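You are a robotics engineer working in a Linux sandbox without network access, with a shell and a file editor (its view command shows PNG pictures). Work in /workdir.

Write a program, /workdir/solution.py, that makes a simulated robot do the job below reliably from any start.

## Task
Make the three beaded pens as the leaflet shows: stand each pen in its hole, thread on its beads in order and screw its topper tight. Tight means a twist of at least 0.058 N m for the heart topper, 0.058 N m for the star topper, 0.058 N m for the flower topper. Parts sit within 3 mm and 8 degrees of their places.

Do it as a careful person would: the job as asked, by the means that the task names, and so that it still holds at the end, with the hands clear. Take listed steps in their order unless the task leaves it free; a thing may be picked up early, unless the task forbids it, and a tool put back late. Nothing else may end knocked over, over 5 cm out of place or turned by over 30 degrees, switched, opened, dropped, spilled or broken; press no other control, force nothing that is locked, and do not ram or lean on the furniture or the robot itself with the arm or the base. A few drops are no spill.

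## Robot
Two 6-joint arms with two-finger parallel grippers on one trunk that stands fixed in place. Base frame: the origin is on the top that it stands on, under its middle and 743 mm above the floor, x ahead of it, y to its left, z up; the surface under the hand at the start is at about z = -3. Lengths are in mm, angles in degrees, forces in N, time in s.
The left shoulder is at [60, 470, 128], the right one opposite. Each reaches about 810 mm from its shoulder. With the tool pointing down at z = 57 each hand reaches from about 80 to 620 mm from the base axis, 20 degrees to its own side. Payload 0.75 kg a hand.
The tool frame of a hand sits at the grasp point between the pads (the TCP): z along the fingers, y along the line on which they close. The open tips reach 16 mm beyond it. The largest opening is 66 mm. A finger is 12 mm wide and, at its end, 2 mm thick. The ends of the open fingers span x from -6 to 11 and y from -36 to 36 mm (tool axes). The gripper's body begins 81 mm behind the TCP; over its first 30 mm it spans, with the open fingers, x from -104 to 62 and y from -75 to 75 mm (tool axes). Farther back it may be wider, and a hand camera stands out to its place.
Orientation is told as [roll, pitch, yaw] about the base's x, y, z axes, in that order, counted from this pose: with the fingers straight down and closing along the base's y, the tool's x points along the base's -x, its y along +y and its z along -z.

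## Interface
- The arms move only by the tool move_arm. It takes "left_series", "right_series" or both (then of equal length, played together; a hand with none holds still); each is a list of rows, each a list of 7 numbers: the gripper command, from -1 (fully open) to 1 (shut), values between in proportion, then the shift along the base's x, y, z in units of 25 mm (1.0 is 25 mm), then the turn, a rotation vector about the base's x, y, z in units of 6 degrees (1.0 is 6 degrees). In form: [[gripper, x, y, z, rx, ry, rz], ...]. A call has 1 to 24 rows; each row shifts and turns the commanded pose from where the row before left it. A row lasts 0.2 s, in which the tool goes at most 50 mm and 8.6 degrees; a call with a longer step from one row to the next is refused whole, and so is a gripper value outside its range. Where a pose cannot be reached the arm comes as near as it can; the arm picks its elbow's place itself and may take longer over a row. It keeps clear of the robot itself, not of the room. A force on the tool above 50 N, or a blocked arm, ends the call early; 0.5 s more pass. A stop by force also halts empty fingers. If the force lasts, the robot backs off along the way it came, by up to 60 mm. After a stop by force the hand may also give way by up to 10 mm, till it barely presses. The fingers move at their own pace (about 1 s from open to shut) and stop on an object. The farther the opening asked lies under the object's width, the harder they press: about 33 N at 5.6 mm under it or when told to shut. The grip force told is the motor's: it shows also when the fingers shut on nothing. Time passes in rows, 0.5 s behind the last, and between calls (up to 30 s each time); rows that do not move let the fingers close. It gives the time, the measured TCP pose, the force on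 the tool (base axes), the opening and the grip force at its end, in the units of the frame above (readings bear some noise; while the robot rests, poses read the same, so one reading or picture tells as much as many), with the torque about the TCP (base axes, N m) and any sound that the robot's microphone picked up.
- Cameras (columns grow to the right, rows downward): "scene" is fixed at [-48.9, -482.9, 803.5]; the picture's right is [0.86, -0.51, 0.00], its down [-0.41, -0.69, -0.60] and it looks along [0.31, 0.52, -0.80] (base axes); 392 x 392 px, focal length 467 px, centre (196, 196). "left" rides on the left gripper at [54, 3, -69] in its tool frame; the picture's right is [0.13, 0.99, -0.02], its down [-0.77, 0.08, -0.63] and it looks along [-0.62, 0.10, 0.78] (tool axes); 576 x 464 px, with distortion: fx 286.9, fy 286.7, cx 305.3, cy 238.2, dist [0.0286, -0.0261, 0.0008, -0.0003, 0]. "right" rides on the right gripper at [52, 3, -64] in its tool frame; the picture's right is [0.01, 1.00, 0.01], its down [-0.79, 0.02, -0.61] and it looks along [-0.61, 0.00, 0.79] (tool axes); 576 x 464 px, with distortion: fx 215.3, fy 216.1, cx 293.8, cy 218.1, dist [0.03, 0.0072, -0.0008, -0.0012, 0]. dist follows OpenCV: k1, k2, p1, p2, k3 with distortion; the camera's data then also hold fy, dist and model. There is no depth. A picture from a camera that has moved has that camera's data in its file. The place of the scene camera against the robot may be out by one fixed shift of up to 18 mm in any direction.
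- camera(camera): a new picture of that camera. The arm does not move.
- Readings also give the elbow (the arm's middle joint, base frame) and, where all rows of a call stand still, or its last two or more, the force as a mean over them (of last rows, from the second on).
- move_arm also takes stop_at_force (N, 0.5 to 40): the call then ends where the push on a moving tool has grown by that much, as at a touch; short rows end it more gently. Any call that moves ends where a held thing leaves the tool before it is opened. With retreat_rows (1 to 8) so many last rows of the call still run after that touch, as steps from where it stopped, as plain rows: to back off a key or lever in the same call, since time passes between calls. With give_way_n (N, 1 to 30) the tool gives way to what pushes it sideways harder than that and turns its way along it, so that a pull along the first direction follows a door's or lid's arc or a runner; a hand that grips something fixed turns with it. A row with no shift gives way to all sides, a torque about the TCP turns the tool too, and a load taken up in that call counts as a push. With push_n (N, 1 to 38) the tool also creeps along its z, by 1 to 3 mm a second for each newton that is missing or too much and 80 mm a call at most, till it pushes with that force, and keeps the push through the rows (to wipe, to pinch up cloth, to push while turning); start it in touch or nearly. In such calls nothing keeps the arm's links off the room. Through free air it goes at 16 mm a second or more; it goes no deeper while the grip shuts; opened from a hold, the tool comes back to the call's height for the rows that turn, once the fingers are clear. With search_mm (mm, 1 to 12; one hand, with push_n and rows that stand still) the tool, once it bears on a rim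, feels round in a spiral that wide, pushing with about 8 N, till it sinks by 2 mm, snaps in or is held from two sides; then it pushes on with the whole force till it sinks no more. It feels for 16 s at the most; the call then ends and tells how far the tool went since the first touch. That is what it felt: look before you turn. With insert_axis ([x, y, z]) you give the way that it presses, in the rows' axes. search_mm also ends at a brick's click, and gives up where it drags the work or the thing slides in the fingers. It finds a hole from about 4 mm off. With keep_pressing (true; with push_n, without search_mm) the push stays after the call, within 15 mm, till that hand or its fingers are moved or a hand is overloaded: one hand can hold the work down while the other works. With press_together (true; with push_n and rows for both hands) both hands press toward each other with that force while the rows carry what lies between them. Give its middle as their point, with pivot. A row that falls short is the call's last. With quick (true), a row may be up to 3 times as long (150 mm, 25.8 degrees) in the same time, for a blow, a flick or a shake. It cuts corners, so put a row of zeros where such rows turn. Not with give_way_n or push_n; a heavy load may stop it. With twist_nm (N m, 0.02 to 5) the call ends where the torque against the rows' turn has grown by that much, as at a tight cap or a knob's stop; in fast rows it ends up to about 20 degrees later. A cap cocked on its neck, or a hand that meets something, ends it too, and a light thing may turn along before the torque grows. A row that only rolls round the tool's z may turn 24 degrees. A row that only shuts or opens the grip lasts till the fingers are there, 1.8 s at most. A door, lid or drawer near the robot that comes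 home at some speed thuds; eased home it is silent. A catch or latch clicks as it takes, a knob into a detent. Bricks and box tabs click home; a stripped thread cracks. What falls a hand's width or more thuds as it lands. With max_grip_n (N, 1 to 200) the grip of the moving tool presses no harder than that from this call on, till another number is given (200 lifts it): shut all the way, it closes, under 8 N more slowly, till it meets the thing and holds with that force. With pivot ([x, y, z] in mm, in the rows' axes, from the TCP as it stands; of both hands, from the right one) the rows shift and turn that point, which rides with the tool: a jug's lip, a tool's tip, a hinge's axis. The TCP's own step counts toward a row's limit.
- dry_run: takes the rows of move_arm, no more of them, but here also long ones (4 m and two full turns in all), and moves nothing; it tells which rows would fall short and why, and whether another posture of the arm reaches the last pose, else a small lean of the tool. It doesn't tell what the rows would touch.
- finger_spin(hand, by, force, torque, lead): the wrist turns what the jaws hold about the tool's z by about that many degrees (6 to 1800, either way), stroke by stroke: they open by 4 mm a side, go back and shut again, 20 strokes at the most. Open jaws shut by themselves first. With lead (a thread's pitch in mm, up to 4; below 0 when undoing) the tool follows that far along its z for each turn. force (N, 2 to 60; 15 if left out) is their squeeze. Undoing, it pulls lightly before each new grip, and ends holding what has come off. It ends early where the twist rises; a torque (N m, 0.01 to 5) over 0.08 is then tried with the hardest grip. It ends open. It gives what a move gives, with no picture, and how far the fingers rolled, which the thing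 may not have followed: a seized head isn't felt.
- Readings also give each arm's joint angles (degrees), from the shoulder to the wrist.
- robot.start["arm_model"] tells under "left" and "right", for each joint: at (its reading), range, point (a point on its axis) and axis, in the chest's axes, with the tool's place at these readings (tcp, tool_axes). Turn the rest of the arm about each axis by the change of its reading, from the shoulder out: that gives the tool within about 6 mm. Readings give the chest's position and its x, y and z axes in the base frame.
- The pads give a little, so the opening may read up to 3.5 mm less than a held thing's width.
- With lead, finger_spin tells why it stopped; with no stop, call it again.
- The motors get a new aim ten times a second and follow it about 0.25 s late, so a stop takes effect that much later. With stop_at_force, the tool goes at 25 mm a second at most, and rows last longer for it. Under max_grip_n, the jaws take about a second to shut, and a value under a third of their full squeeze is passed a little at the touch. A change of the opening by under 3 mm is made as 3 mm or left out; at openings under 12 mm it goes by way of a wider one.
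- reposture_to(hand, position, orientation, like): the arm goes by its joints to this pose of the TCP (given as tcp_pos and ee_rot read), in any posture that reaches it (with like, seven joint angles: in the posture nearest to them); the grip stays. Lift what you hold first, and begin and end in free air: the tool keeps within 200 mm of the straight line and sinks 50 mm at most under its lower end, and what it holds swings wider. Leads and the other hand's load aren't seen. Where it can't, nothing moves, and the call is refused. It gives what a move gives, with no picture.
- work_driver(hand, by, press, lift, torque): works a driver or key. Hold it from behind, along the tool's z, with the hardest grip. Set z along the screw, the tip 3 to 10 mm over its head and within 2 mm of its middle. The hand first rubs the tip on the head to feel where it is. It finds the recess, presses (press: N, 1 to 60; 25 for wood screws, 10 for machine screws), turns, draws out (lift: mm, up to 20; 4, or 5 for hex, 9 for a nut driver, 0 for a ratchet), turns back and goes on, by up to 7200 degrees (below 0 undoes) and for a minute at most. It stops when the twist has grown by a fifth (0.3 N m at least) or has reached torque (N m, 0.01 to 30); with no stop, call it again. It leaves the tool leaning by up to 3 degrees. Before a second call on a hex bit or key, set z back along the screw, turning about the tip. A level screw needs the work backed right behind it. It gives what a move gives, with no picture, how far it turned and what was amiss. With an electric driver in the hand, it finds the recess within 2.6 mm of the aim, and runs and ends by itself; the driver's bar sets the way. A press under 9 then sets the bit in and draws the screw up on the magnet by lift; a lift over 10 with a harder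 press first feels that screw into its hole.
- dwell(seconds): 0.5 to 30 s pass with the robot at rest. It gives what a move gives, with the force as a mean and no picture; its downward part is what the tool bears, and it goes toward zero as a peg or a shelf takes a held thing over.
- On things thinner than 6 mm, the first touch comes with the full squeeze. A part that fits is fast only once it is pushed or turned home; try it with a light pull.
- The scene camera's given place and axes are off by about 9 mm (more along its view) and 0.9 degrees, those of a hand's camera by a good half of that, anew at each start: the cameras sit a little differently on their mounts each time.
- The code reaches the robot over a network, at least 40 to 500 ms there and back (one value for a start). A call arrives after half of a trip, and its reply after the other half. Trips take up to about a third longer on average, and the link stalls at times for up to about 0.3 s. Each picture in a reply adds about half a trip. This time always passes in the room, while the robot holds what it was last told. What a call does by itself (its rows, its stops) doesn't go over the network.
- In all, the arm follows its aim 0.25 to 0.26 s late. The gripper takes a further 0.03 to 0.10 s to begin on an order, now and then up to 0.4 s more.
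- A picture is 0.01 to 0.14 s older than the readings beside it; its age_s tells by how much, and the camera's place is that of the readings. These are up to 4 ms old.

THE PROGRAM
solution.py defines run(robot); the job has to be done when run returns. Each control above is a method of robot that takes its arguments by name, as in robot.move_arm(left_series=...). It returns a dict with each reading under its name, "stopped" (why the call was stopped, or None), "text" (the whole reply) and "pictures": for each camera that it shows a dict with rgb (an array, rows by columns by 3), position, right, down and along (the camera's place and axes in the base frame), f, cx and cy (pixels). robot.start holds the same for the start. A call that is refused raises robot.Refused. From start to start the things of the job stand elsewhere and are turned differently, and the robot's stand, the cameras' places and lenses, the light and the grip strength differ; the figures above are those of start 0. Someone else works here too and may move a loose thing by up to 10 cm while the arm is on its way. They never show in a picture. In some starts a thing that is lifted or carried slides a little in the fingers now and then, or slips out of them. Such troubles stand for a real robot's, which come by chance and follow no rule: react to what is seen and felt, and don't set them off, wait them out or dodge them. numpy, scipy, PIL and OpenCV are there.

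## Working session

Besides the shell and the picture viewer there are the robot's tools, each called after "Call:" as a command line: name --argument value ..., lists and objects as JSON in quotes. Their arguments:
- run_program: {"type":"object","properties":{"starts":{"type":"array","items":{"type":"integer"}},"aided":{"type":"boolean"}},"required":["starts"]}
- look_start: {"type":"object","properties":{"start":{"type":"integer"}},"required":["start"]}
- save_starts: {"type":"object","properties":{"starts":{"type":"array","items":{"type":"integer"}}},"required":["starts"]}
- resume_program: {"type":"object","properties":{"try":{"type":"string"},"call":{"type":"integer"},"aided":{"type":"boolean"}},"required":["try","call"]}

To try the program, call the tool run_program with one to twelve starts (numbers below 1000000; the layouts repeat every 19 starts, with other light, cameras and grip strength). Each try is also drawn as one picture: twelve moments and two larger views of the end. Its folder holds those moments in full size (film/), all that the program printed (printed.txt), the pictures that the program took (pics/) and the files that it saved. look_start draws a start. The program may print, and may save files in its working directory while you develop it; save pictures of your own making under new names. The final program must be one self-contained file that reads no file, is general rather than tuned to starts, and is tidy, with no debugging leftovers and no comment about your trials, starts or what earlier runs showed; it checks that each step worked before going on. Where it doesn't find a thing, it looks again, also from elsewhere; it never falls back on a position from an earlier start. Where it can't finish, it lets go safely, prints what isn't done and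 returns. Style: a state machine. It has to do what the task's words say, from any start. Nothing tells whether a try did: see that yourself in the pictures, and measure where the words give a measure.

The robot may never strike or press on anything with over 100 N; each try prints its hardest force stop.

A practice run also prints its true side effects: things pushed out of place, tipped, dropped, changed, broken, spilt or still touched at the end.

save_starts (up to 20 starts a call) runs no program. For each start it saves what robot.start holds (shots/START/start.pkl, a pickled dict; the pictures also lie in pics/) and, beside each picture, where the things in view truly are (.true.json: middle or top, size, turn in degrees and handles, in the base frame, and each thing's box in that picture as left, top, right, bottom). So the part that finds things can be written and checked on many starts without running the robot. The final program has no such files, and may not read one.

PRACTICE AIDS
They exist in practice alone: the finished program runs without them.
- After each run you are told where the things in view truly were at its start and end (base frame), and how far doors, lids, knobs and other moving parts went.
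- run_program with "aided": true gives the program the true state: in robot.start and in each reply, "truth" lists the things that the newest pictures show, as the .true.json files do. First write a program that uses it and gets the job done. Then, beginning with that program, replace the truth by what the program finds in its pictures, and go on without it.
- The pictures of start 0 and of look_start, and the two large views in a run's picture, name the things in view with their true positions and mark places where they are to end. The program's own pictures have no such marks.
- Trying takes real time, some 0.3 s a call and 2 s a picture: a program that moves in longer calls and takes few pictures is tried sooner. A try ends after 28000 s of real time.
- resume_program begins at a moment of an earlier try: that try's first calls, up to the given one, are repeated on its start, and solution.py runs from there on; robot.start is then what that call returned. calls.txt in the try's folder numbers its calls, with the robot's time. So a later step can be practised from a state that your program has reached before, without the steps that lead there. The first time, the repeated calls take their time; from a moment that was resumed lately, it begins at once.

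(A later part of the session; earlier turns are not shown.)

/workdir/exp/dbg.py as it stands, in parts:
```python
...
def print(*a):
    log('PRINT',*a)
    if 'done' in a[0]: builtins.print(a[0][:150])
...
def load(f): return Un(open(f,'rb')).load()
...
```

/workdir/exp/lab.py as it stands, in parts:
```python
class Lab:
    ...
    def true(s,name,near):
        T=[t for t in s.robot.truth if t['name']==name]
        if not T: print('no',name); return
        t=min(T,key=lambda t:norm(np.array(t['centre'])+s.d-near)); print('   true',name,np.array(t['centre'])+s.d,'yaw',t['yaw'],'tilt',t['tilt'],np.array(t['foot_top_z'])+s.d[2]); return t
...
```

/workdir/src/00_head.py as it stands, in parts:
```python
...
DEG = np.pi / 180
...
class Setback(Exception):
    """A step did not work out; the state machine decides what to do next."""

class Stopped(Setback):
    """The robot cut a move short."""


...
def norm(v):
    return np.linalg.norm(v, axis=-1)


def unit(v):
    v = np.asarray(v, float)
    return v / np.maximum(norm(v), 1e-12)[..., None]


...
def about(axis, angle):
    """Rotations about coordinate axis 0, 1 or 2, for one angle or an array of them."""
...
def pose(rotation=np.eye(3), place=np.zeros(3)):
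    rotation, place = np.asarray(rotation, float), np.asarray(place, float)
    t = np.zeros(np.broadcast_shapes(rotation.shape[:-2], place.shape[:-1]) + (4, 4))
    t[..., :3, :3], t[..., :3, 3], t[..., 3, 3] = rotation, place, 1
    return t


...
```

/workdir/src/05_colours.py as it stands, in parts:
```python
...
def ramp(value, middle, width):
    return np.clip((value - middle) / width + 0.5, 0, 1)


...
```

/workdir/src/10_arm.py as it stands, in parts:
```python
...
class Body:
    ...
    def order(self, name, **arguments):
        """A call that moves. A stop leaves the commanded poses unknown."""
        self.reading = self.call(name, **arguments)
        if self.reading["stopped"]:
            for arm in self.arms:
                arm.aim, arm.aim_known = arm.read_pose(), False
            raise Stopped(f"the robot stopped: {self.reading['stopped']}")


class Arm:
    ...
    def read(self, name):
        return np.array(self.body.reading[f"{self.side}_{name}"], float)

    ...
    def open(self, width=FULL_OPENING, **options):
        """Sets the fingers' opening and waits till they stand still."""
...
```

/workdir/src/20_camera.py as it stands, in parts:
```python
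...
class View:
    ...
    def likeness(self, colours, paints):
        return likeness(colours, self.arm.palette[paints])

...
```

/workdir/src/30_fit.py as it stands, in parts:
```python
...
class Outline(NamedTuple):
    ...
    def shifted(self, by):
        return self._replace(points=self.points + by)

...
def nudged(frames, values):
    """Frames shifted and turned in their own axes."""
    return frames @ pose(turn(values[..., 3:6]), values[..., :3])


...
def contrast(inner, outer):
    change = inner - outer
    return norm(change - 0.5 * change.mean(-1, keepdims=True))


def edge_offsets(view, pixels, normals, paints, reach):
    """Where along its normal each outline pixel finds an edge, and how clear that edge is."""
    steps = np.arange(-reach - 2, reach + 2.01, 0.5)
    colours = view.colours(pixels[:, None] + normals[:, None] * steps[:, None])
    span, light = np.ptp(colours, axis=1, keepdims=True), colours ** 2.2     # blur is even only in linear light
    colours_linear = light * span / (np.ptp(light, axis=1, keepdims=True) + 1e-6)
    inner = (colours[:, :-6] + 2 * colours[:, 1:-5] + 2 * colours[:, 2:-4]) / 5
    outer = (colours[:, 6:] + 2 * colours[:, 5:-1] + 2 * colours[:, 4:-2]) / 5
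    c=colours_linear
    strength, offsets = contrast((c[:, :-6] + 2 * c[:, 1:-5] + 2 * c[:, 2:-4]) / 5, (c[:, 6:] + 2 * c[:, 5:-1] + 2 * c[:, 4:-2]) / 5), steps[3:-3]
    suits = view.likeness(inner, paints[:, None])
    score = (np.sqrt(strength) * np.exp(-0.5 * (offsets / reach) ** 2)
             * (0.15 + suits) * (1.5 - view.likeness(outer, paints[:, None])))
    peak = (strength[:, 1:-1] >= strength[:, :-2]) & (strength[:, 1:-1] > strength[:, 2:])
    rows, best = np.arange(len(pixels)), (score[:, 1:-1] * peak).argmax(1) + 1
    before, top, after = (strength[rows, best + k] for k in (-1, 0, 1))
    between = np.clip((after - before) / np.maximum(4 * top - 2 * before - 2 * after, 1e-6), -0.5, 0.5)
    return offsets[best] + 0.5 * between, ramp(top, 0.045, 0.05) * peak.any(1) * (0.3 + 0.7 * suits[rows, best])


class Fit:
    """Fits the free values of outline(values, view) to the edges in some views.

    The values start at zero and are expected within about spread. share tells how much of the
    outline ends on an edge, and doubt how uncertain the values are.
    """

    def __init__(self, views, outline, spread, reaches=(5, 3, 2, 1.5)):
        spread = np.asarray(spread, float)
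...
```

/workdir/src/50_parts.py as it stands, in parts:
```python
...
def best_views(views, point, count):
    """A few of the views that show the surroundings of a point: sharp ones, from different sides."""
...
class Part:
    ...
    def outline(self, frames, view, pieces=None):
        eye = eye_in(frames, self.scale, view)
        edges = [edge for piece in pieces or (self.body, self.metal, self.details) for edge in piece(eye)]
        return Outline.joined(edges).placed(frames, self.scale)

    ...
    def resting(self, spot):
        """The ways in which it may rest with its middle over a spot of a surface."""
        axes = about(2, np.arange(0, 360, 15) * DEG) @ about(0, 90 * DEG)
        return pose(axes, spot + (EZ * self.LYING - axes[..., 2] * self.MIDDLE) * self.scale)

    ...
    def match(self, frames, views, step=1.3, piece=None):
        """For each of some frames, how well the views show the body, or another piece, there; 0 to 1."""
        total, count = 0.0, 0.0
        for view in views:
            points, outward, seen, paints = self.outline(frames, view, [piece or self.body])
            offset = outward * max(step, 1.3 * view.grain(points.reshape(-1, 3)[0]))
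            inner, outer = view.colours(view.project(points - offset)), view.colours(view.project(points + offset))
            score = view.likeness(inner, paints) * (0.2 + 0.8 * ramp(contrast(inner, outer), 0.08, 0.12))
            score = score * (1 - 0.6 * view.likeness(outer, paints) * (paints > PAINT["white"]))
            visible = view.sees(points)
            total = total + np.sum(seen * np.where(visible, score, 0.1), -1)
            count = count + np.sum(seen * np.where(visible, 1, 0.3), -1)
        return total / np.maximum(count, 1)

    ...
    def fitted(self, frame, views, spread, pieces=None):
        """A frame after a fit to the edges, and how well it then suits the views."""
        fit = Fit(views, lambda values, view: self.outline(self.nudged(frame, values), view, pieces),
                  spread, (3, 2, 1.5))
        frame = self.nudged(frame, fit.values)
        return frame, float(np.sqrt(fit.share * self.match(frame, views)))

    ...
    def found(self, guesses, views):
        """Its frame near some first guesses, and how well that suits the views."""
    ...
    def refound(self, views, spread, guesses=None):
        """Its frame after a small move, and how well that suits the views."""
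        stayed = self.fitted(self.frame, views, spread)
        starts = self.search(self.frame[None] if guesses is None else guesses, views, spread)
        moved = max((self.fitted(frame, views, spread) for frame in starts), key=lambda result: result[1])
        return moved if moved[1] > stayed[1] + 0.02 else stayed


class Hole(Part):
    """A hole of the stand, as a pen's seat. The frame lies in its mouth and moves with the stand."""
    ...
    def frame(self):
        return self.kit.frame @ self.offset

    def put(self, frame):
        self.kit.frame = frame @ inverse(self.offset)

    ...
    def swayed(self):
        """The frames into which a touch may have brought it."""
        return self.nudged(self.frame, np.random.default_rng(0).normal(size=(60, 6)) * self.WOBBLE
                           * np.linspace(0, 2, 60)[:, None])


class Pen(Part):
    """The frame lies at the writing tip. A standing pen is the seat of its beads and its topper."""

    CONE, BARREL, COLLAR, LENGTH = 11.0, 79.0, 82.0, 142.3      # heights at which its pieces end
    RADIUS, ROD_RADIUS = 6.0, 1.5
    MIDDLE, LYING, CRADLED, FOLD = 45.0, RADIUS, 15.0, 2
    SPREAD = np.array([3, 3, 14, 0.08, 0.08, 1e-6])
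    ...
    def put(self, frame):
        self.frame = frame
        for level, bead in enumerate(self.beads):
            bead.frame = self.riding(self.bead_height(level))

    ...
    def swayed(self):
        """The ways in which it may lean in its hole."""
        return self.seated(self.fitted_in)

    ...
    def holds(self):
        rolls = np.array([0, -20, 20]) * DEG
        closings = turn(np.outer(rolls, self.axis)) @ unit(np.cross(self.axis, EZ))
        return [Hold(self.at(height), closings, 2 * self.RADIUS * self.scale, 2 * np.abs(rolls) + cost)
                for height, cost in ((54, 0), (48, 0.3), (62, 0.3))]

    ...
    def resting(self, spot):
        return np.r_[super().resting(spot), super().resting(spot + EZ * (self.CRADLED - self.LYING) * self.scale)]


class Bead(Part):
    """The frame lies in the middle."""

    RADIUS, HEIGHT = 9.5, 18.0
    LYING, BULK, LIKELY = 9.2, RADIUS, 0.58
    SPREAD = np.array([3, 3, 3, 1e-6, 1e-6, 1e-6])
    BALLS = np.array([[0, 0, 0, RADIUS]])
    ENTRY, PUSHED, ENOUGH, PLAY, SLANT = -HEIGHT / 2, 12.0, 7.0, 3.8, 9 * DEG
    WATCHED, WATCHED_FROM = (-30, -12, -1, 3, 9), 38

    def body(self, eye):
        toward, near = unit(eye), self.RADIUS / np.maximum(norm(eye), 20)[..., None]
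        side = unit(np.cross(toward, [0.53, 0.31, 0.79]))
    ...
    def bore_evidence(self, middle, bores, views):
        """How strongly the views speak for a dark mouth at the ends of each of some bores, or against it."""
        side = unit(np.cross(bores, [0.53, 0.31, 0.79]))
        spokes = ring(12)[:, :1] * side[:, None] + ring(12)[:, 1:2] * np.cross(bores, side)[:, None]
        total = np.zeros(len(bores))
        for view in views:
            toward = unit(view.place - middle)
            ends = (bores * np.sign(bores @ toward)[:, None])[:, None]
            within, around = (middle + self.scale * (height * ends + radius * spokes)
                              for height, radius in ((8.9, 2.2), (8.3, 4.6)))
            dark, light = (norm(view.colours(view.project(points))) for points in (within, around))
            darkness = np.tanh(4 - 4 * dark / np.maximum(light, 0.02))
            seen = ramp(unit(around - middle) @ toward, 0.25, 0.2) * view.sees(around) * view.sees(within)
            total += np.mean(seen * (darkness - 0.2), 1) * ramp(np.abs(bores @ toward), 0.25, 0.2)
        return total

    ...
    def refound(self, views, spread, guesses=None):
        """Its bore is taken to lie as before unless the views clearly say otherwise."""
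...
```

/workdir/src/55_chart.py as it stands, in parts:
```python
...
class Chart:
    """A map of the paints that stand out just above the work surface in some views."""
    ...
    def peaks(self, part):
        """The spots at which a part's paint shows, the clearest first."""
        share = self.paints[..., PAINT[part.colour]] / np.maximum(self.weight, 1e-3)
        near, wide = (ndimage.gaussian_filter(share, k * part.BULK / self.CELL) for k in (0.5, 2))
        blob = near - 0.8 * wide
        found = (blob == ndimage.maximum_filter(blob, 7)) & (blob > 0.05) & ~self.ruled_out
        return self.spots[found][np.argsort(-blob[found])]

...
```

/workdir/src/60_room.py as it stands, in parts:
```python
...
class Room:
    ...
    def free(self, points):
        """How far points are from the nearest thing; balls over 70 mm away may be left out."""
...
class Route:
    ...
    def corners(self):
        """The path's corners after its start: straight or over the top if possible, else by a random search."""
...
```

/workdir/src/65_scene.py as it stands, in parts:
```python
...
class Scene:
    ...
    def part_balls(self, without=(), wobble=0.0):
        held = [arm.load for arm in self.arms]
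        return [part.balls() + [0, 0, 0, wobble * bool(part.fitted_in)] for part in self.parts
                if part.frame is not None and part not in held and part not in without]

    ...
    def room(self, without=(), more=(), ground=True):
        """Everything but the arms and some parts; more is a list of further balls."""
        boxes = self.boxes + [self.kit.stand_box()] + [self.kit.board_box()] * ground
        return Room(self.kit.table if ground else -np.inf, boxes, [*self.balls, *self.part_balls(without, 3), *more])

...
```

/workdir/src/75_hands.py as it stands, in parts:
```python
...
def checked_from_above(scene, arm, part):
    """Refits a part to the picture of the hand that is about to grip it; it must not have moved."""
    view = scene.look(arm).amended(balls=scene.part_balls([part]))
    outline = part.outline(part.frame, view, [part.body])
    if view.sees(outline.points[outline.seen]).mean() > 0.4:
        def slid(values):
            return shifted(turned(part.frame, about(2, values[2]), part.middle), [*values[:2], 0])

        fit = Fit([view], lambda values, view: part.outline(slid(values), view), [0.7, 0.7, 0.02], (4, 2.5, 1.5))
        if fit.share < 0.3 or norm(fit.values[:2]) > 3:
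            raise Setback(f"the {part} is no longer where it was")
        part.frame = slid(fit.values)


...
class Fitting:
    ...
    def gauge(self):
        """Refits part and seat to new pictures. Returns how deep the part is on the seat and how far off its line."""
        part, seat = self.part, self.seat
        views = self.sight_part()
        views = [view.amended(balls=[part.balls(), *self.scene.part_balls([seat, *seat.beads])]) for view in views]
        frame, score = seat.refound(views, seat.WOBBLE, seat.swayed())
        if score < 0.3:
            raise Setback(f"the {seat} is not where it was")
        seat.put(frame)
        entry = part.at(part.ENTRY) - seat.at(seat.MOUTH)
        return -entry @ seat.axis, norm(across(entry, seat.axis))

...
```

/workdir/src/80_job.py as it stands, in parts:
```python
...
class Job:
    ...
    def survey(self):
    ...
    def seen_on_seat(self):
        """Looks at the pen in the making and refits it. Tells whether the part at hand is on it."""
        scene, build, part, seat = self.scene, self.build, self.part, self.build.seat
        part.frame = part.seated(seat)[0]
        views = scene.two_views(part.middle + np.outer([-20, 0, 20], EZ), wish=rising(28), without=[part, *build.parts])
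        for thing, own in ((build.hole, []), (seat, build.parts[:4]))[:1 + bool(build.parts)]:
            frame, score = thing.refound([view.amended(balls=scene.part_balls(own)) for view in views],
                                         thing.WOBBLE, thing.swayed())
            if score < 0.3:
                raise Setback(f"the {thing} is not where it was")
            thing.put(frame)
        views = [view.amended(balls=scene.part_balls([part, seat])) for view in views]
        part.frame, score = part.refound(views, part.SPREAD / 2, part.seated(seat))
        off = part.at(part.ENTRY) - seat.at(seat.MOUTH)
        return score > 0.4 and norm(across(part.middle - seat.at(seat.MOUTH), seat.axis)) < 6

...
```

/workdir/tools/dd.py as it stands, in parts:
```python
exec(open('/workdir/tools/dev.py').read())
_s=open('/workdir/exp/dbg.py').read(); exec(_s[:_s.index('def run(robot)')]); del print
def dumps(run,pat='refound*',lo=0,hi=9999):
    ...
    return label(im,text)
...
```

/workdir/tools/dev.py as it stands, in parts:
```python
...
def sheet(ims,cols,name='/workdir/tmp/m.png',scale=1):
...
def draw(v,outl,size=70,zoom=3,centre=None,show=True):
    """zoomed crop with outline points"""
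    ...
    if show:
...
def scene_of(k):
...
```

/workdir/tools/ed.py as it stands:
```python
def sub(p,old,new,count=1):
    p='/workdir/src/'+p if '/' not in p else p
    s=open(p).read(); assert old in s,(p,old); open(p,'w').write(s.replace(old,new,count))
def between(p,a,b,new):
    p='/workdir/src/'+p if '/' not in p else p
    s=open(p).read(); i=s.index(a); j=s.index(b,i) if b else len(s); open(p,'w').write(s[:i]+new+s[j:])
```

```bash
cd /workdir && cp tmp/30_fit.bak src/30_fit.py && python3 - <<'E'
exec(open('tools/ed.py').read())
between('30_fit.py','def edge_offsets','class Fit','''def both_sides(profiles):
    """The mean colours just before and just behind each step of some profiles."""
    return ((profiles[:, :-6] + 2 * profiles[:, 1:-5] + 2 * profiles[:, 2:-4]) / 5,
            (profiles[:, 6:] + 2 * profiles[:, 5:-1] + 2 * profiles[:, 4:-2]) / 5)


def edge_offsets(view, pixels, normals, paints, reach):
    """Where along its normal each outline pixel finds an edge, and how clear that edge is."""
    steps = np.arange(-reach - 2, reach + 2.01, 0.5)
    colours = view.colours(pixels[:, None] + normals[:, None] * steps[:, None])
    light = colours ** 2.2      # only in linear light does blur leave an edge in its place
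    light *= np.ptp(colours, axis=1, keepdims=True) / (np.ptp(light, axis=1, keepdims=True) + 1e-6)
    inner, outer = both_sides(colours)
    strength, rise, offsets = contrast(inner, outer), contrast(*both_sides(light)), steps[3:-3]
    suits = view.likeness(inner, paints[:, None])
    score = (np.sqrt(strength) * np.exp(-0.5 * (offsets / reach) ** 2)
             * (0.15 + suits) * (1.5 - view.likeness(outer, paints[:, None])))
    peak = (rise[:, 1:-1] >= rise[:, :-2]) & (rise[:, 1:-1] > rise[:, 2:])
    rows, best = np.arange(len(pixels)), (score[:, 1:-1] * peak).argmax(1) + 1
    before, top, after = (rise[rows, best + k] for k in (-1, 0, 1))
    between = np.clip((after - before) / np.maximum(4 * top - 2 * before - 2 * after, 1e-6), -0.5, 0.5)
    clear = ramp(strength[rows, best], 0.045, 0.05) * peak.any(1) * (0.3 + 0.7 * suits[rows, best])
    return offsets[best] + 0.5 * between, clear


''')
sub('50_parts.py','RADIUS, HEIGHT = 9.5, 18.0','RADIUS, HEIGHT, WIDTH = 9.85, 18.0, 19.0')
sub('50_parts.py','''closings, 2 * self.RADIUS * self.scale,
                     3 *''','''closings, self.WIDTH * self.scale,
                     3 *''')
sub('50_parts.py','((8.9, 2.2), (8.3, 4.6))','((9.0, 2.2), (8.6, 4.7))')
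E
cat > tmp/a2.py <<'E'
exec(open('/workdir/tools/dd.py').read())
R={}
for k in range(6):
    for f in dumps('022_start%d'%k,'refound_*topper')[::2]:
        part,views,spread,guesses,(frame,score)=load(f)
        if score<.55: continue
        e0,c0,h0=part.edge.copy(),part.corners.copy(),part.half_thickness
        def o(x,v):
            part.edge=e0+part.normals*x[6]; part.corners=c0+part.normals*x[6]; part.half_thickness=h0+x[7]; part.SOCKET_RADIUS=5.4+x[8]
            return part.outline(part.nudged(frame,x),v,[part.body,part.metal])
        F=Fit(views,o,[*part.SPREAD/2,1,1,1],(3,2,1.5))
        R.setdefault(part.name,[]).append([*F.values[6:],F.share])
    for f in dumps('022_start%d'%k,'refound_*pen')[::5]:
        part,views,spread,guesses,(frame,score)=load(f); part.beads=[]
        def o(x,v):
            part.RADIUS=6+x[6]; part.ROD_RADIUS=1.5+x[7]
            return part.outline(part.nudged(frame,x),v)
        F=Fit(views,o,[*part.WOBBLE,1,1],(3,2,1.5)); R.setdefault('pen',[]).append([*F.values[6:],F.share])
for n,r in R.items(): print(n,len(r),np.median(r,0),np.std(r,0))
E
python3 tmp/a2.py; cat tools/par.sh; ls tools; cat tools/t_find.py
```

```text
flower 35 [-0.1  0.1  0.   0.7] [0.1 0.2 0.1 0.1]
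star 33 [-0.2  0.1  0.1  0.7] [0.2 0.1 0.1 0.1]
heart 22 [-0.   0.2  0.1  0.6] [0.1 0.1 0.1 0.1]
pen 112 [-0.2 -0.   0.6] [0.1 0.3 0.2]
#!/bin/bash
# par.sh script : runs it on all 19 layouts in two processes
cd /workdir; export OMP_NUM_THREADS=1 OPENBLAS_NUM_THREADS=1
(python3 $1 tmp/m.png 0 1 2 3 4 5 6 7 8 9 > tmp/p1.txt 2>&1 & python3 $1 tmp/m2.png 10 11 12 13 14 15 16 17 18 > tmp/p2.txt 2>&1; wait); cat tmp/p1.txt tmp/p2.txt
dd.py
dev.py
ed.py
kinfit.py
mont.py
par.sh
pic.py
pr.sh
prep.py
see.py
servo.py
servo2.py
sfm.py
t_find.py
t_plan.py
exec(open('/workdir/tools/dev.py').read())
ims=[]
for k in map(int,sys.argv[2:]):
    arms,V,kit,P,T=survey(k); t0=time.time()
    lf=Leaflet(P,kit); rec=lf.read(V); B=clutter(kit,V)
    ch=Chart(kit,V); t1=time.time(); out=[]; parts=[]
    for part in [Pen(c,kit.scale) for c in PEN_COLOURS]+[Bead(c,kit.scale) for c in BEAD_COLOURS]+[Topper(c,kit.scale) for c in TOPPER_COLOURS]:
        ch.log=[]; part.frame=ch.find(part,Room(kit.table,[lf.box(),kit.board_box(),kit.stand_box()],[TRUNK_BALLS,B]+[p.balls() for p in parts]))
        tr=[t for t in T if t['name']==str(part)]; ok=False
        if part.frame is not None:
            parts.append(part); c=part.at({'Pen':71.25,'Bead':0,'Topper':17}[type(part).__name__]); t=min(tr,key=lambda t:norm(c-t['centre']))
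            ok=norm(c-t['centre'])<5 and (isinstance(part,Bead) or t['tilt']<20 or abs((np.degrees(np.arctan2(part.axis[1],part.axis[0]))+(270 if isinstance(part,Pen) else 90)-t['yaw']+180)%360-180)<8)
        else: t=tr[0]; part.frame=pose()
        o='%s%s %s'%(part.colour[:2],type(part).__name__[0],','.join('%.0f'%(100*g) for g in ch.log))
        if not ok:
            o='**'+o
            for v in best_views(V,t['centre'],4): ims.append(label(draw(v,part.outline(part.frame,v),*((200,1) if isinstance(part,Pen) else (66.7,3)),centre=t['centre']),'%d %s'%(k,part)))
        if not ok or len(ch.log)>1: out.append(o)
    pickle.dump({'parts':[(type(p).__name__,p.colour,p.frame) for p in parts],'clutter':B,'recipe':rec},open('/workdir/tmp/parts_%d.pkl'%k,'wb'))
    print(k,'%.0fs %.0fs'%(t1-t0,time.time()-t1),rec and '|'.join(''.join(c[:2] for c in r) for r in rec),'%.0f'%lf.mis,' '.join(out),flush=True)
if ims: sheet(ims[:54],8,sys.argv[1],0.85)
```

```bash
cd /workdir && sed -i "s/,'%.0f'%lf.mis//" tools/t_find.py && python3 - <<'E'
exec(open('tools/ed.py').read())
sub('75_hands.py','''[0.7, 0.7, 0.02], (4, 2.5, 1.5))
        if fit.share < 0.3 or norm(fit.values[:2]) > 3:''','''[0.7, 0.7, 0.04], (5, 3, 1.5))
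        if fit.share * part.match(slid(fit.values), [view]) < 0.12 or norm(fit.values[:2]) > 3:''')
sub('tools/t_find.py',"arms,V,kit,P,T=survey(k); t0=time.time()","arms,V,kit,P,T=survey(k); t0=time.time(); k2=Kit(V); print('   scale %.3f %.3f true %.3f'%(kit.scale,k2.scale,[t for t in T if 'stand' in t['name']][0]['size'][0]/210),k2.frame[:3,3]-kit.frame[:3,3],end=' ')")
E
timeout 570 tools/par.sh tools/t_find.py
```

```text
   scale 1.062 1.062 true 1.062 [-0.03  0.02  0.01] 0 3s 4s piwhrepire|publwhpuye|teyetewhor **blB 
   scale 0.952 0.952 true 0.952 [-0.03 -0.01 -0.  ] 1 3s 4s piwhrepire|publwhpuye|teyetewhor 
   scale 0.969 0.968 true 0.971 [-0.01 -0.   -0.  ] 2 3s 4s piwhrepire|teblwhteye|puyepuwhor 
   scale 1.041 1.041 true 1.038 [-0.04  0.02 -0.07] 3 3s 5s piwhrepire|publwhpuye|teyetewhor 
   scale 0.949 0.949 true 0.948 [-0.03  0.04  0.01] 4 3s 5s piwhrepire|teblwhteye|puyepuwhor 
   scale 1.030 1.029 true 1.029 [-0.    0.07 -0.04] 5 3s 4s piwhrepire|publwhpuye|teyetewhor 
   scale 1.014 1.013 true 1.014 [-0.05  0.04 -0.  ] 6 3s 4s piwhrepire|teblwhteye|puyepuwhor 
   scale 1.007 1.007 true 1.005 [-0.05  0.    0.04] 7 3s 4s piwhrepire|teblwhteye|puyepuwhor 
   scale 1.082 1.082 true 1.081 [-0.02 -0.01 -0.04] 8 3s 7s piwhrepire|teblwhteye|puyepuwhor 
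   scale 1.020 1.019 true 1.019 [-0.01  0.02 -0.  ] 9 3s 7s piwhrepire|teblwhteye|puyepuwhor 
   scale 1.026 1.027 true 1.029 [ 0.06  0.15 -0.14] 10 3s 5s piwhrepire|teblwhteye|puyepuwhor 
   scale 0.985 0.985 true 0.986 [ 0.01  0.02 -0.  ] 11 3s 4s piwhrepire|publwhpuye|teyetewhor 
   scale 0.971 0.970 true 0.971 [-0.01 -0.02 -0.04] 12 3s 6s piwhrepire|publwhpuye|teyetewhor 
   scale 0.939 0.939 true 0.938 [-0.05  0.01  0.05] 13 3s 6s piwhrepire|publwhpuye|teyetewhor **blB  **teB 
   scale 0.964 0.962 true 0.962 [-0.02  0.02 -0.06] 14 3s 6s piwhrepire|teblwhteye|puyepuwhor 
   scale 0.977 0.977 true 0.976 [-0.07 -0.01  0.03] 15 3s 4s piwhrepire|teblwhteye|puyepuwhor 
   scale 0.979 0.979 true 0.981 [-0.03  0.04 -0.06] 16 3s 4s piwhrepire|teblwhteye|puyepuwhor 
   scale 1.036 1.035 true 1.038 [-0.06  0.01 -0.01] 17 3s 4s piwhrepire|teblwhteye|puyepuwhor 
   scale 1.038 1.037 true 1.038 [ 0.01  0.05 -0.03] 18 3s 5s piwhrepire|publwhpuye|teyetewhor 
```

```bash
cd /workdir && python3 -c "
import cv2,numpy as np
a,b=cv2.imread('tmp/m.png'),cv2.imread('tmp/m2.png');cv2.imwrite('tmp/m.png',np.vstack([a,b]))"
```

```text
(no output)
```

View /workdir/tmp/m.png

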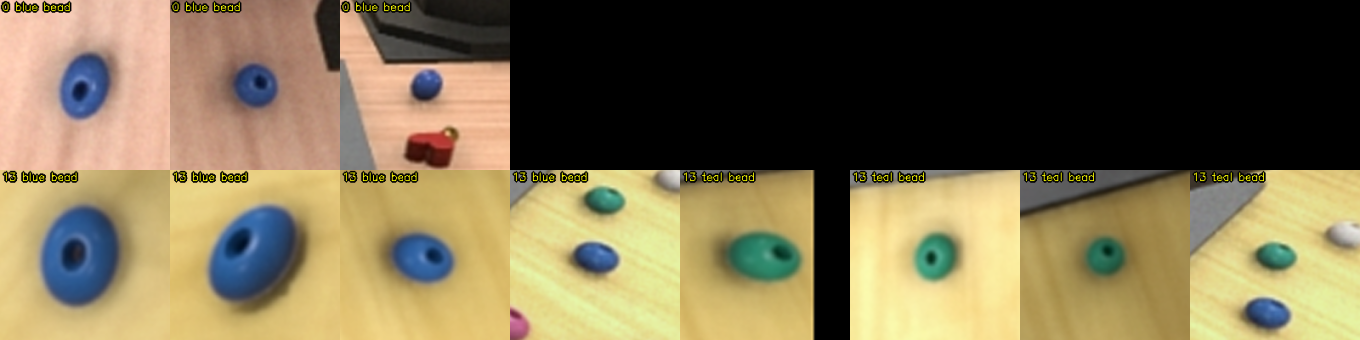

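```bash
cd /workdir && cat > tmp/f.py <<'E'
exec(open('/workdir/tools/dev.py').read())
ims=[]
for k,cs in((0,['blue','red','purple']),(13,['blue','teal'])):
    arms,V,kit,P,T=survey(k); ch=Chart(kit,V)
    for c in cs:
        part=Bead(c,kit.scale); t=[t for t in T if t['name']==str(part)][0]; sp=ch.peaks(part); i=norm(sp-t['centre']).argmin()
        fr,s=part.found(part.resting(sp[i]),V); vs=best_views(V,t['centre'],4); print(k,c,i,s,fr[:3,3]-t['centre'],[round(float(part.match(fr,[v])),2) for v in vs],[round(float(Fit([v],lambda x,v:part.outline(part.nudged(fr,x),v),part.SPREAD).share),2) for v in vs])
        ims+=[draw(v,part.outline(fr,v),50,4) for v in vs]
sheet(ims,8)
E
python3 tmp/f.py
```

```text
0 blue 0 0.4962219833317436 [-0.08  0.11 -0.09] [0.99, 0.91, 0.41] [0.33, 0.18, 0.31]
0 red 0 0.8571871452557541 [-0.07  0.47 -0.42] [1.0, 0.96, 1.0, 1.0] [0.7, 0.61, 0.82, 0.87]
0 purple 0 0.6535555991708398 [-0.18 -0.   -0.1 ] [0.77, 0.7, 0.8, 0.91] [0.53, 0.48, 0.7, 0.65]
13 blue 1 0.5267949284084332 [-0.78  1.06 -0.18] [1.0, 0.9, 0.99, 0.97] [0.33, 0.3, 0.31, 0.28]
13 teal 0 0.47495722391355155 [-0.41  0.26 -0.55] [0.93, 0.77, 0.6, 0.76] [0.3, 0.19, 0.3, 0.33]
```

View /workdir/tmp/m.png

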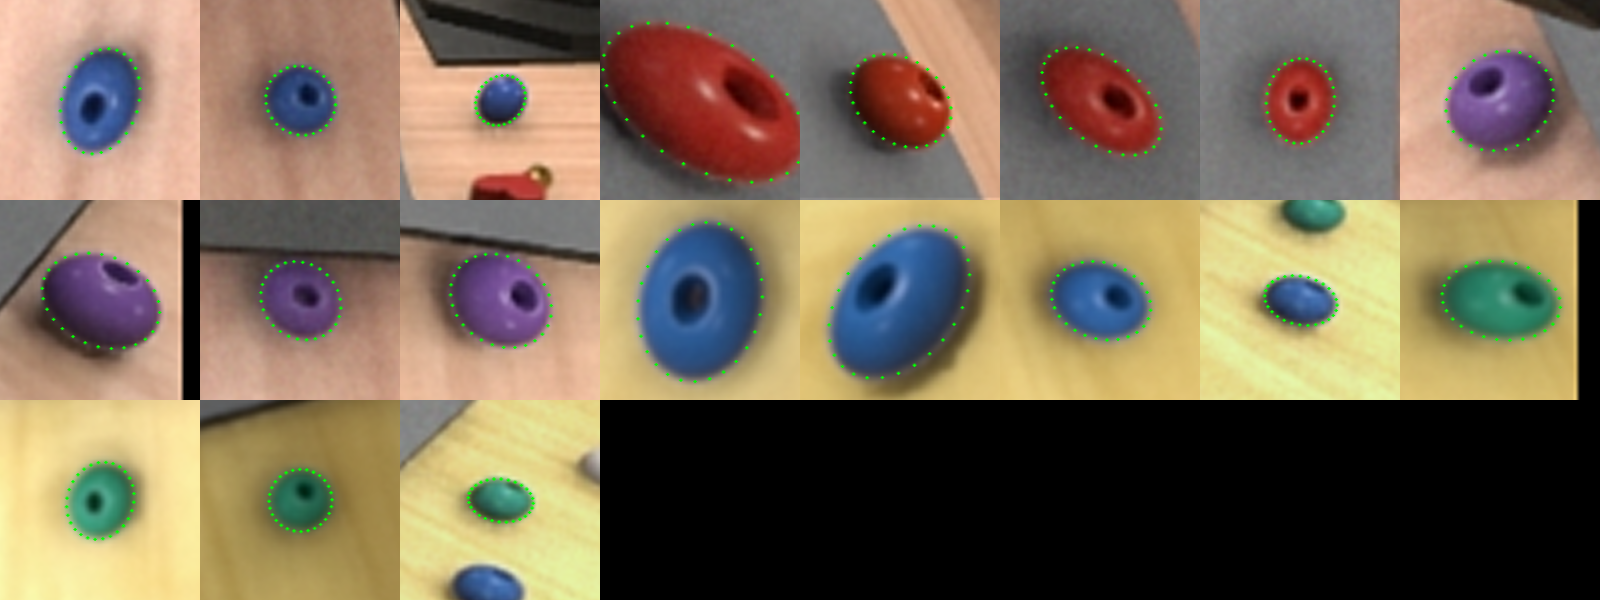

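```bash
cd /workdir && python3 - <<'E'
exec(open('tools/ed.py').read())
sub('30_fit.py','''    suits = view.likeness(inner, paints[:, None])
''','''    suits = ndimage.maximum_filter1d(view.likeness(inner, paints[:, None]), 3, origin=1)
''')
sub('50_parts.py','max(step, 1.3 * view.grain','max(step, 1.7 * view.grain')
import numpy as np
from scipy import ndimage
print(ndimage.maximum_filter1d(np.array([0,0,0,1,0,0,0.]),3,origin=1))
sub('tools/t_find.py',"        tr=[t for","        part.frame is not None and ch.log.append(part.fitted(part.frame,best_views(V,part.middle,4),part.SPREAD)[1])\n        tr=[t for")
sub('tools/t_find.py',"len(ch.log)>1","ch.log[0]<part.LIKELY+.12")
s=open('tools/t_find.py').read(); i=s.index('; k2=Kit(V)'); j=s.index('\n',i); open('tools/t_find.py','w').write(s[:i]+s[j:])
E
python3 tmp/f.py;  timeout 500 tools/par.sh tools/t_find.py | cut -d' ' -f1,5-
```

```text
[0. 0. 0. 1. 1. 1. 0.]
0 blue 0 0.8790276192704644 [-0.05  0.05  0.12] [1.0, 1.0, 0.66] [0.95, 0.99, 0.7]
0 red 0 0.9838804509747339 [-0.07  0.45 -0.49] [1.0, 0.99, 1.0, 1.0] [1.0, 0.88, 1.0, 1.0]
0 purple 0 0.9256203100721113 [-0.15  0.   -0.07] [0.84, 0.82, 1.0, 1.0] [0.94, 0.83, 1.0, 0.94]
13 blue 1 0.8849374141564679 [-0.78  1.12 -0.15] [1.0, 0.91, 1.0, 1.0] [0.86, 0.78, 1.0, 0.64]
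13 teal 0 0.8778957742823964 [-0.38  0.32 -0.41] [1.0, 1.0, 0.95, 1.0] [0.82, 0.65, 0.79, 0.75]
0 
1 
2 
3 
4 whB 69
5 
6 
7 
8 
9 
10 
11 
12 
13 
14 
15 
16 
17 
18 
```

```bash
cd /workdir && cat > tools/t_false.py <<'E'
exec(open('/workdir/tools/dev.py').read())
for k in map(int,sys.argv[2:]):
    sc,rec,V,T=scene_of(k); ch=Chart(sc.kit,V); room=sc.room(); o=[]; lo={}
    for part in {str(p):p for p in sc.parts}.values():
        n=type(part).__name__; lo[n]=min(lo.get(n,1),round(part.fitted(part.frame,best_views(V,part.middle,4),part.SPREAD)[1],2))
        sp=ch.peaks(part); best=0
        for spot in sp[room.free(sp+9*EZ)>3][:6]:
            f,s=part.found(part.resting(spot),V)
            if room.free(part.at(part.MIDDLE,f))>3: best=max(best,s)
        if best>.38: o.append('%s %.2f'%(part,best))
    print(k,lo,o,flush=True)
E
timeout 570 tools/par.sh tools/t_false.py
```

```text
0 {'Pen': 0.83, 'Bead': 0.83, 'Topper': 0.7} []
1 {'Pen': 0.87, 'Bead': 0.86, 'Topper': 0.64} ['white bead 0.46']
2 {'Pen': 0.89, 'Bead': 0.83, 'Topper': 0.6} ['blue bead 0.53', 'teal bead 0.39']
3 {'Pen': 0.87, 'Bead': 0.75, 'Topper': 0.66} ['blue bead 0.41']
4 {'Pen': 0.73, 'Bead': 0.69, 'Topper': 0.8} ['white bead 0.49']
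5 {'Pen': 0.71, 'Bead': 0.91, 'Topper': 0.76} ['blue bead 0.49', 'white bead 0.65']
6 {'Pen': 0.83, 'Bead': 0.78, 'Topper': 0.69} []
7 {'Pen': 0.83, 'Bead': 0.91, 'Topper': 0.81} ['blue bead 0.44']
8 {'Pen': 0.81, 'Bead': 0.71, 'Topper': 0.63} ['blue bead 0.38']
9 {'Pen': 0.82, 'Bead': 0.82, 'Topper': 0.79} ['blue bead 0.45']
10 {'Pen': 0.69, 'Bead': 0.72, 'Topper': 0.82} []
11 {'Pen': 0.81, 'Bead': 0.83, 'Topper': 0.73} []
12 {'Pen': 0.78, 'Bead': 0.9, 'Topper': 0.74} ['blue bead 0.45']
13 {'Pen': 0.87, 'Bead': 0.79, 'Topper': 0.73} ['white bead 0.49']
14 {'Pen': 0.73, 'Bead': 0.79, 'Topper': 0.77} ['blue bead 0.41', 'white bead 0.42']
15 {'Pen': 0.8, 'Bead': 0.79, 'Topper': 0.73} ['blue bead 0.39']
16 {'Pen': 0.7, 'Bead': 0.86, 'Topper': 0.69} ['blue bead 0.54']
17 {'Pen': 0.87, 'Bead': 0.83, 'Topper': 0.76} ['pink bead 0.38']
18 {'Pen': 0.83, 'Bead': 0.85, 'Topper': 0.66} []
```

```bash
cd /workdir && cat src/40_kit.py
```

```text
# --------------------------------------------------------------------------- the board and the stand

HOLE_PITCH, HOLE_RADIUS = 68.0, 6.2
STAND_HALF, STAND_HEIGHT = np.array([32.0, 105.0]), 42.0
BOARD_HALF, BOARD_HEIGHT = np.array([110.0, 290.0]), 12.0
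BOARD_PINS = [*itertools.product((-65, 0, 65), (-150, -203, -256)), *itertools.product((-82,), (-60, 0, 60))]


def hole_rays(view):
    """Rays to the dark spots that have a hole's size at about the stand's height."""
    light = cv2.GaussianBlur(view.rgb.max(2), (0, 0), 0.8)
    around = cv2.morphologyEx(light, cv2.MORPH_CLOSE, np.ones((31, 31), np.uint8))
    _, labels, stats, centres = cv2.connectedComponentsWithStats((light < 0.5 * around).astype(np.uint8))
    likely = (stats[:, 4] > 8) & (stats[:, 4] < 900) & view.shows(centres) & (view.rays(centres)[:, 2] < -0.4)
    for label in np.flatnonzero(likely):
        spot = view.on_plane(np.argwhere(labels == label)[:, ::-1], 50 * EZ)
        widths = 4 * np.sqrt(np.abs(np.linalg.eigvalsh(np.cov(spot[:, :2].T))))
        if 8.5 < widths.min() and widths.max() < 16:
            yield view.place, unit(spot.mean(0) - view.place), spot.mean(0)


def stand_outline(eye):
    holes = [circle(eye, EY * k * HOLE_PITCH, HOLE_RADIUS, 16) for k in (1, 0, -1)]
    foot, facing = rectangle(eye, STAND_HALF, 0.6 - STAND_HEIGHT, 6)
    return Outline.joined([*holes, rectangle(eye, STAND_HALF, 0, 16)[0], foot.only(facing)])


class Kit:
    """Where the stand and its board are. The frame lies on the stand, at its middle hole."""

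    def __init__(self, views):
        holes = self.find_holes(views)
        along = holes[0] - holes[2]
        self.frame = pose(about(2, np.arctan2(-along[0], along[1])), holes.mean(0))
        self.scale = norm(along) / 2 / HOLE_PITCH
        fit = Fit(views, self.outline, [2, 2, 2, 0.01, 0.01, 0.02, 0.01])
        if fit.share < 0.6:
            raise Setback("the stand does not match its pictures")
        self.frame, self.scale = nudged(self.frame, fit.values), self.scale + fit.values[6]
        self.board_frame = self.frame @ pose(place=-EZ * STAND_HEIGHT * self.scale)

    @staticmethod
    def find_holes(views):
        found = [ray for view in views for ray in hole_rays(view)]
        if len(found) < 6:
            raise Setback("the stand's holes are not to be seen")
        origins, rays, spots = np.moveaxis(found, 1, 0)
        near, holes = norm(spots[:, None] - spots) < 12, []
        while near.sum(1).max() >= 2 and len(holes) < 8:
            group = near[near.sum(1).argmax()].copy()
            holes.append(meet(origins[group], rays[group]))
            near[group] = near[:, group] = False
        for three in itertools.combinations(holes, 3):
            a, b, c = sorted(three, key=lambda hole: -hole[1])
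            if norm(a + c - 2 * b) < 8 and abs(norm(a - c) / 2 / HOLE_PITCH - 1) < 0.15:
                return np.array([a, b, c])
        raise Setback("the stand's holes are not to be seen")

    def outline(self, values, view):
        frame, scale = nudged(self.frame, values), self.scale + values[6]
        board, facing = rectangle(eye_in(frame, scale, view), BOARD_HALF, -STAND_HEIGHT - 0.4, 16)
        board = board.placed(frame, scale)
        return Outline.joined([stand_outline(eye_in(frame, scale, view)).placed(frame, scale),
                               board.only(~facing & ~self.hides(view.place, board.points))])

    def tune_colours(self, arm, views):
        """Sets a camera's gains to show the board as a middle grey, and its paints to differ from the table."""
        spots = self.spot(np.random.default_rng(0).uniform(-1, 1, (900, 3)) * [190, 380, 0])
        spots[:, 2] = self.floor(spots)
        views = [view for view in views if view.arm is arm]
        colours = np.array([view.colours(view.project(spots)) for view in views]) / arm.gains
        seen = np.array([view.shows(view.project(spots)) & ~self.hides(view.place, spots) for view in views])
        board, table = (np.median(colours[seen & (spots[:, 2] == level)], 0) for level in (self.board, self.table))
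        arm.gains, arm.clarity = (0.5 / board).astype(np.float32), 1 - 0.7 * ramp(board.max(), 190, 60)
        arm.table_colour = table * arm.gains
        hue, saturation, _ = hsv(arm.table_colour)
        for paint in WOODY_PAINTS:
            middle, tolerance, pale = arm.palette[paint, :3]
            if abs((hue - middle + 180) % 360 - 180) < tolerance + 5:
                arm.palette[paint, 2] = max(pale, saturation + 0.08)

    def level(self):
        """Takes the stand's top as level. Returns the small turn that this means for all else."""
        change = turned(np.eye(4), swing(self.frame[:3, 2], EZ), self.frame[:3, 3])
        self.frame, self.board_frame = change @ self.frame, change @ self.board_frame
        return change

    @property
    def top(self):
        return self.frame[2, 3]

    @property
    def board(self):
        return self.top - STAND_HEIGHT * self.scale

    @property
    def table(self):
        return self.board - BOARD_HEIGHT * self.scale

    def spot(self, local):
        return apply(self.frame, np.multiply(local, self.scale))

    def local(self, points):
        return apply(inverse(self.frame), points) / self.scale

    def stand_box(self, margin=0.0):
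        half = np.r_[STAND_HALF, STAND_HEIGHT] * self.scale
        return self.frame @ pose(place=-EZ * half[2]), half + margin

    def board_box(self):
        return self.board_frame @ pose(place=-EZ * 50), np.r_[BOARD_HALF * self.scale, 50]

    def pin_balls(self):
        pins = np.concatenate([ball_row([x, y, 2], [x, y, 8.5], 1.6, 3) for x, y in BOARD_PINS])
        return moved_balls(self.board_frame, pins * self.scale)

    def hides(self, eye, points):
        return Room(boxes=[self.stand_box(2)]).hides(eye, points)

    def floor(self, points):
        """The height of the surface at the places of points."""
        over = [np.all(np.abs(apply(inverse(frame), points)[..., :2]) < half * self.scale, -1)
                for frame, half in ((self.frame, STAND_HALF), (self.board_frame, BOARD_HALF))]
        return np.select(over, [self.top, self.board], self.table)
```

```bash
cd /workdir && python3 - <<'E'
exec(open('tools/ed.py').read())
sub('50_parts.py','9.2, RADIUS, 0.58','9.2, RADIUS, 0.62')
sub('50_parts.py','''                           * np.linspace(0, 2, 60)[:, None])
''','''                           * np.linspace(0, 2, 60)[:, None])

    def carried_off(self, views):
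        """The likeliest frames after the stand has been moved a long way."""
        steps = np.array(list(itertools.product(range(-108, 109, 6), range(-108, 109, 9), [0])))
        sets = [self.frame @ pose(about(2, angle * DEG), steps) for angle in range(-44, 45, 4)]
        scores = np.concatenate([self.match(frames, views, 4.5) for frames in sets])
        return np.concatenate(sets)[np.argsort(-scores)[:30]]
''')
sub('00_head.py','''class Stopped(Setback):
    """The robot cut a move short."""
''','''class SeatLost(Setback):
    """The stand, or a pen in it, is not where it was."""
''')
sub('10_arm.py','raise Stopped(','raise Setback(')
sub('75_hands.py','raise Setback(f"the {seat} is not where it was")','raise SeatLost(f"the {seat} is not where it was")')
sub('80_job.py','raise Setback(f"the {thing} is not where it was")','raise SeatLost(f"the {thing} is not where it was")')
E
grep -n "Stopped" src/*.py; cat > tmp/s.py <<'E'
exec(open('/workdir/tools/dev.py').read())
rng=np.random.default_rng(1)
for k in map(int,sys.argv[2:]):
    arms,V,kit,P,T=survey(k); h=Hole(kit,1); true=h.frame; vs=[V[2],V[17]]
    h.put(true@pose(about(2,rng.uniform(-.5,.5)),[*rng.uniform(-70,70,2),0])); t=time.time()
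    s0=h.refound(vs,h.WOBBLE,h.swayed())[1]
    f,s=h.refound(vs,h.WOBBLE,h.carried_off(vs)); print(k,'%.2f %.2f'%(s0,s),f[:3,3]-true[:3,3],'%.0fs'%(time.time()-t),end=' | ')
E
tools/par.sh tmp/s.py
```

```text
0 0.33 0.93 [ 0.02 -0.04  0.  ] 4s | 1 0.32 0.94 [-0.16  0.11  0.  ] 4s | 2 0.27 0.27 [-11.16   8.55  -0.  ] 4s | 3 0.26 0.97 [-0.14  0.11 -0.  ] 4s | 4 0.21 0.91 [-0.11  0.14 -0.  ] 4s | 5 0.26 0.97 [ 0.09  0.27 -0.  ] 4s | 6 0.25 1.00 [ 0.08 -0.14 -0.  ] 4s | 7 0.33 0.97 [-0.27  0.17 -0.  ] 4s | 8 0.30 1.00 [-0.    0.02 -0.  ] 4s | 9 0.29 0.98 [ 0.15 -0.   -0.  ] 4s | 10 0.30 0.91 [-0.04  0.3   0.  ] 4s | 11 0.33 0.99 [-0.15  0.07  0.  ] 4s | 12 0.41 0.95 [-0.19 -0.24  0.  ] 4s | 13 0.22 0.99 [ 0.02 -0.18  0.  ] 4s | 14 0.14 0.57 [ 2.4  45.98  0.  ] 4s | 15 0.00 0.35 [  13.98 -126.72   -0.  ] 4s | 16 0.29 0.92 [ 0.11  0.2  -0.  ] 4s | 17 0.26 0.82 [-0.03  0.07 -0.  ] 4s | 18 0.26 0.95 [ 0.11  0.1  -0.  ] 4s | 
```

```bash
cd /workdir && cat > tmp/s2.py <<'E'
exec(open('/workdir/tools/dd.py').read())
R={}; rng=np.random.default_rng(0)
for k in range(6):
    fs=dumps('022_start%d'%k,'*'); st=''
    for f in sorted(fs,key=lambda f:(os.path.basename(f)[:4],'_S_' in f)):
        if '_S_' in f: st=f.split('_S_')[1][:3]; continue
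        if rng.random()>.4: continue
        part,views,spread,guesses,(frame,score)=load(f)
        s=part.refound(views,spread,guesses)[1]
        d=np.r_[unit(rng.normal(size=2))*rng.uniform(25,60),0]
        part.put(shifted(part.frame,d)) if hasattr(part,'put') else setattr(part,'frame',shifted(part.frame,d))
        s2=part.refound(views,spread,None if guesses is None else shifted(guesses,d))[1]
        R.setdefault((st if st!='REC' else 'FIT',type(part).__name__,bool(getattr(part,'fitted_in',0))),[]).append((s,s2))
for n,r in sorted(R.items()): r=np.array(r); print(n,len(r),np.percentile(r[:,0],[0,5,50]).round(2).tolist(),'false',np.percentile(r[:,1],[50,95,100]).round(2).tolist())
E
python3 tmp/s2.py
```

```text
('CHE', 'Bead', False) 28 [0.76, 0.8, 0.9] false [0.15, 0.38, 0.38]
('CHE', 'Hole', False) 33 [0.73, 0.75, 0.85] false [0.31, 0.41, 0.42]
('CHE', 'Pen', False) 7 [0.72, 0.73, 0.85] false [0.18, 0.21, 0.23]
('CHE', 'Pen', True) 29 [0.7, 0.74, 0.85] false [0.12, 0.22, 0.27]
('CHE', 'Topper', False) 10 [0.53, 0.63, 0.79] false [0.07, 0.15, 0.17]
('FAC', 'Hole', False) 1 [0.73, 0.73, 0.73] false [0.34, 0.34, 0.34]
('FAC', 'Pen', True) 1 [0.77, 0.77, 0.77] false [0.13, 0.13, 0.13]
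('FAC', 'Topper', True) 1 [0.74, 0.74, 0.74] false [0.11, 0.11, 0.11]
('FIT', 'Bead', False) 98 [0.0, 0.67, 0.8] false [0.12, 0.38, 0.49]
('FIT', 'Hole', False) 24 [0.72, 0.78, 0.88] false [0.35, 0.46, 0.48]
('FIT', 'Pen', False) 30 [0.48, 0.55, 0.74] false [0.19, 0.43, 0.54]
('FIT', 'Pen', True) 119 [0.48, 0.54, 0.73] false [0.09, 0.18, 0.29]
('FIT', 'Topper', False) 37 [0.52, 0.55, 0.75] false [0.11, 0.32, 0.39]
('FIT', 'Topper', True) 2 [0.55, 0.57, 0.73] false [0.07, 0.09, 0.1]
('LOC', 'Bead', False) 52 [0.0, 0.78, 0.96] false [0.02, 0.2, 0.27]
('LOC', 'Pen', False) 6 [0.82, 0.83, 0.87] false [0.11, 0.65, 0.82]
('LOC', 'Topper', False) 17 [0.67, 0.73, 0.78] false [0.01, 0.16, 0.18]
('REA', 'Pen', False) 2 [0.84, 0.84, 0.87] false [0.42, 0.66, 0.69]
('TIG', 'Hole', False) 21 [0.64, 0.65, 0.69] false [0.32, 0.45, 0.49]
('TIG', 'Pen', True) 22 [0.46, 0.56, 0.77] false [0.16, 0.21, 0.26]
('TIG', 'Topper', True) 21 [0.58, 0.66, 0.79] false [0.08, 0.15, 0.18]
```

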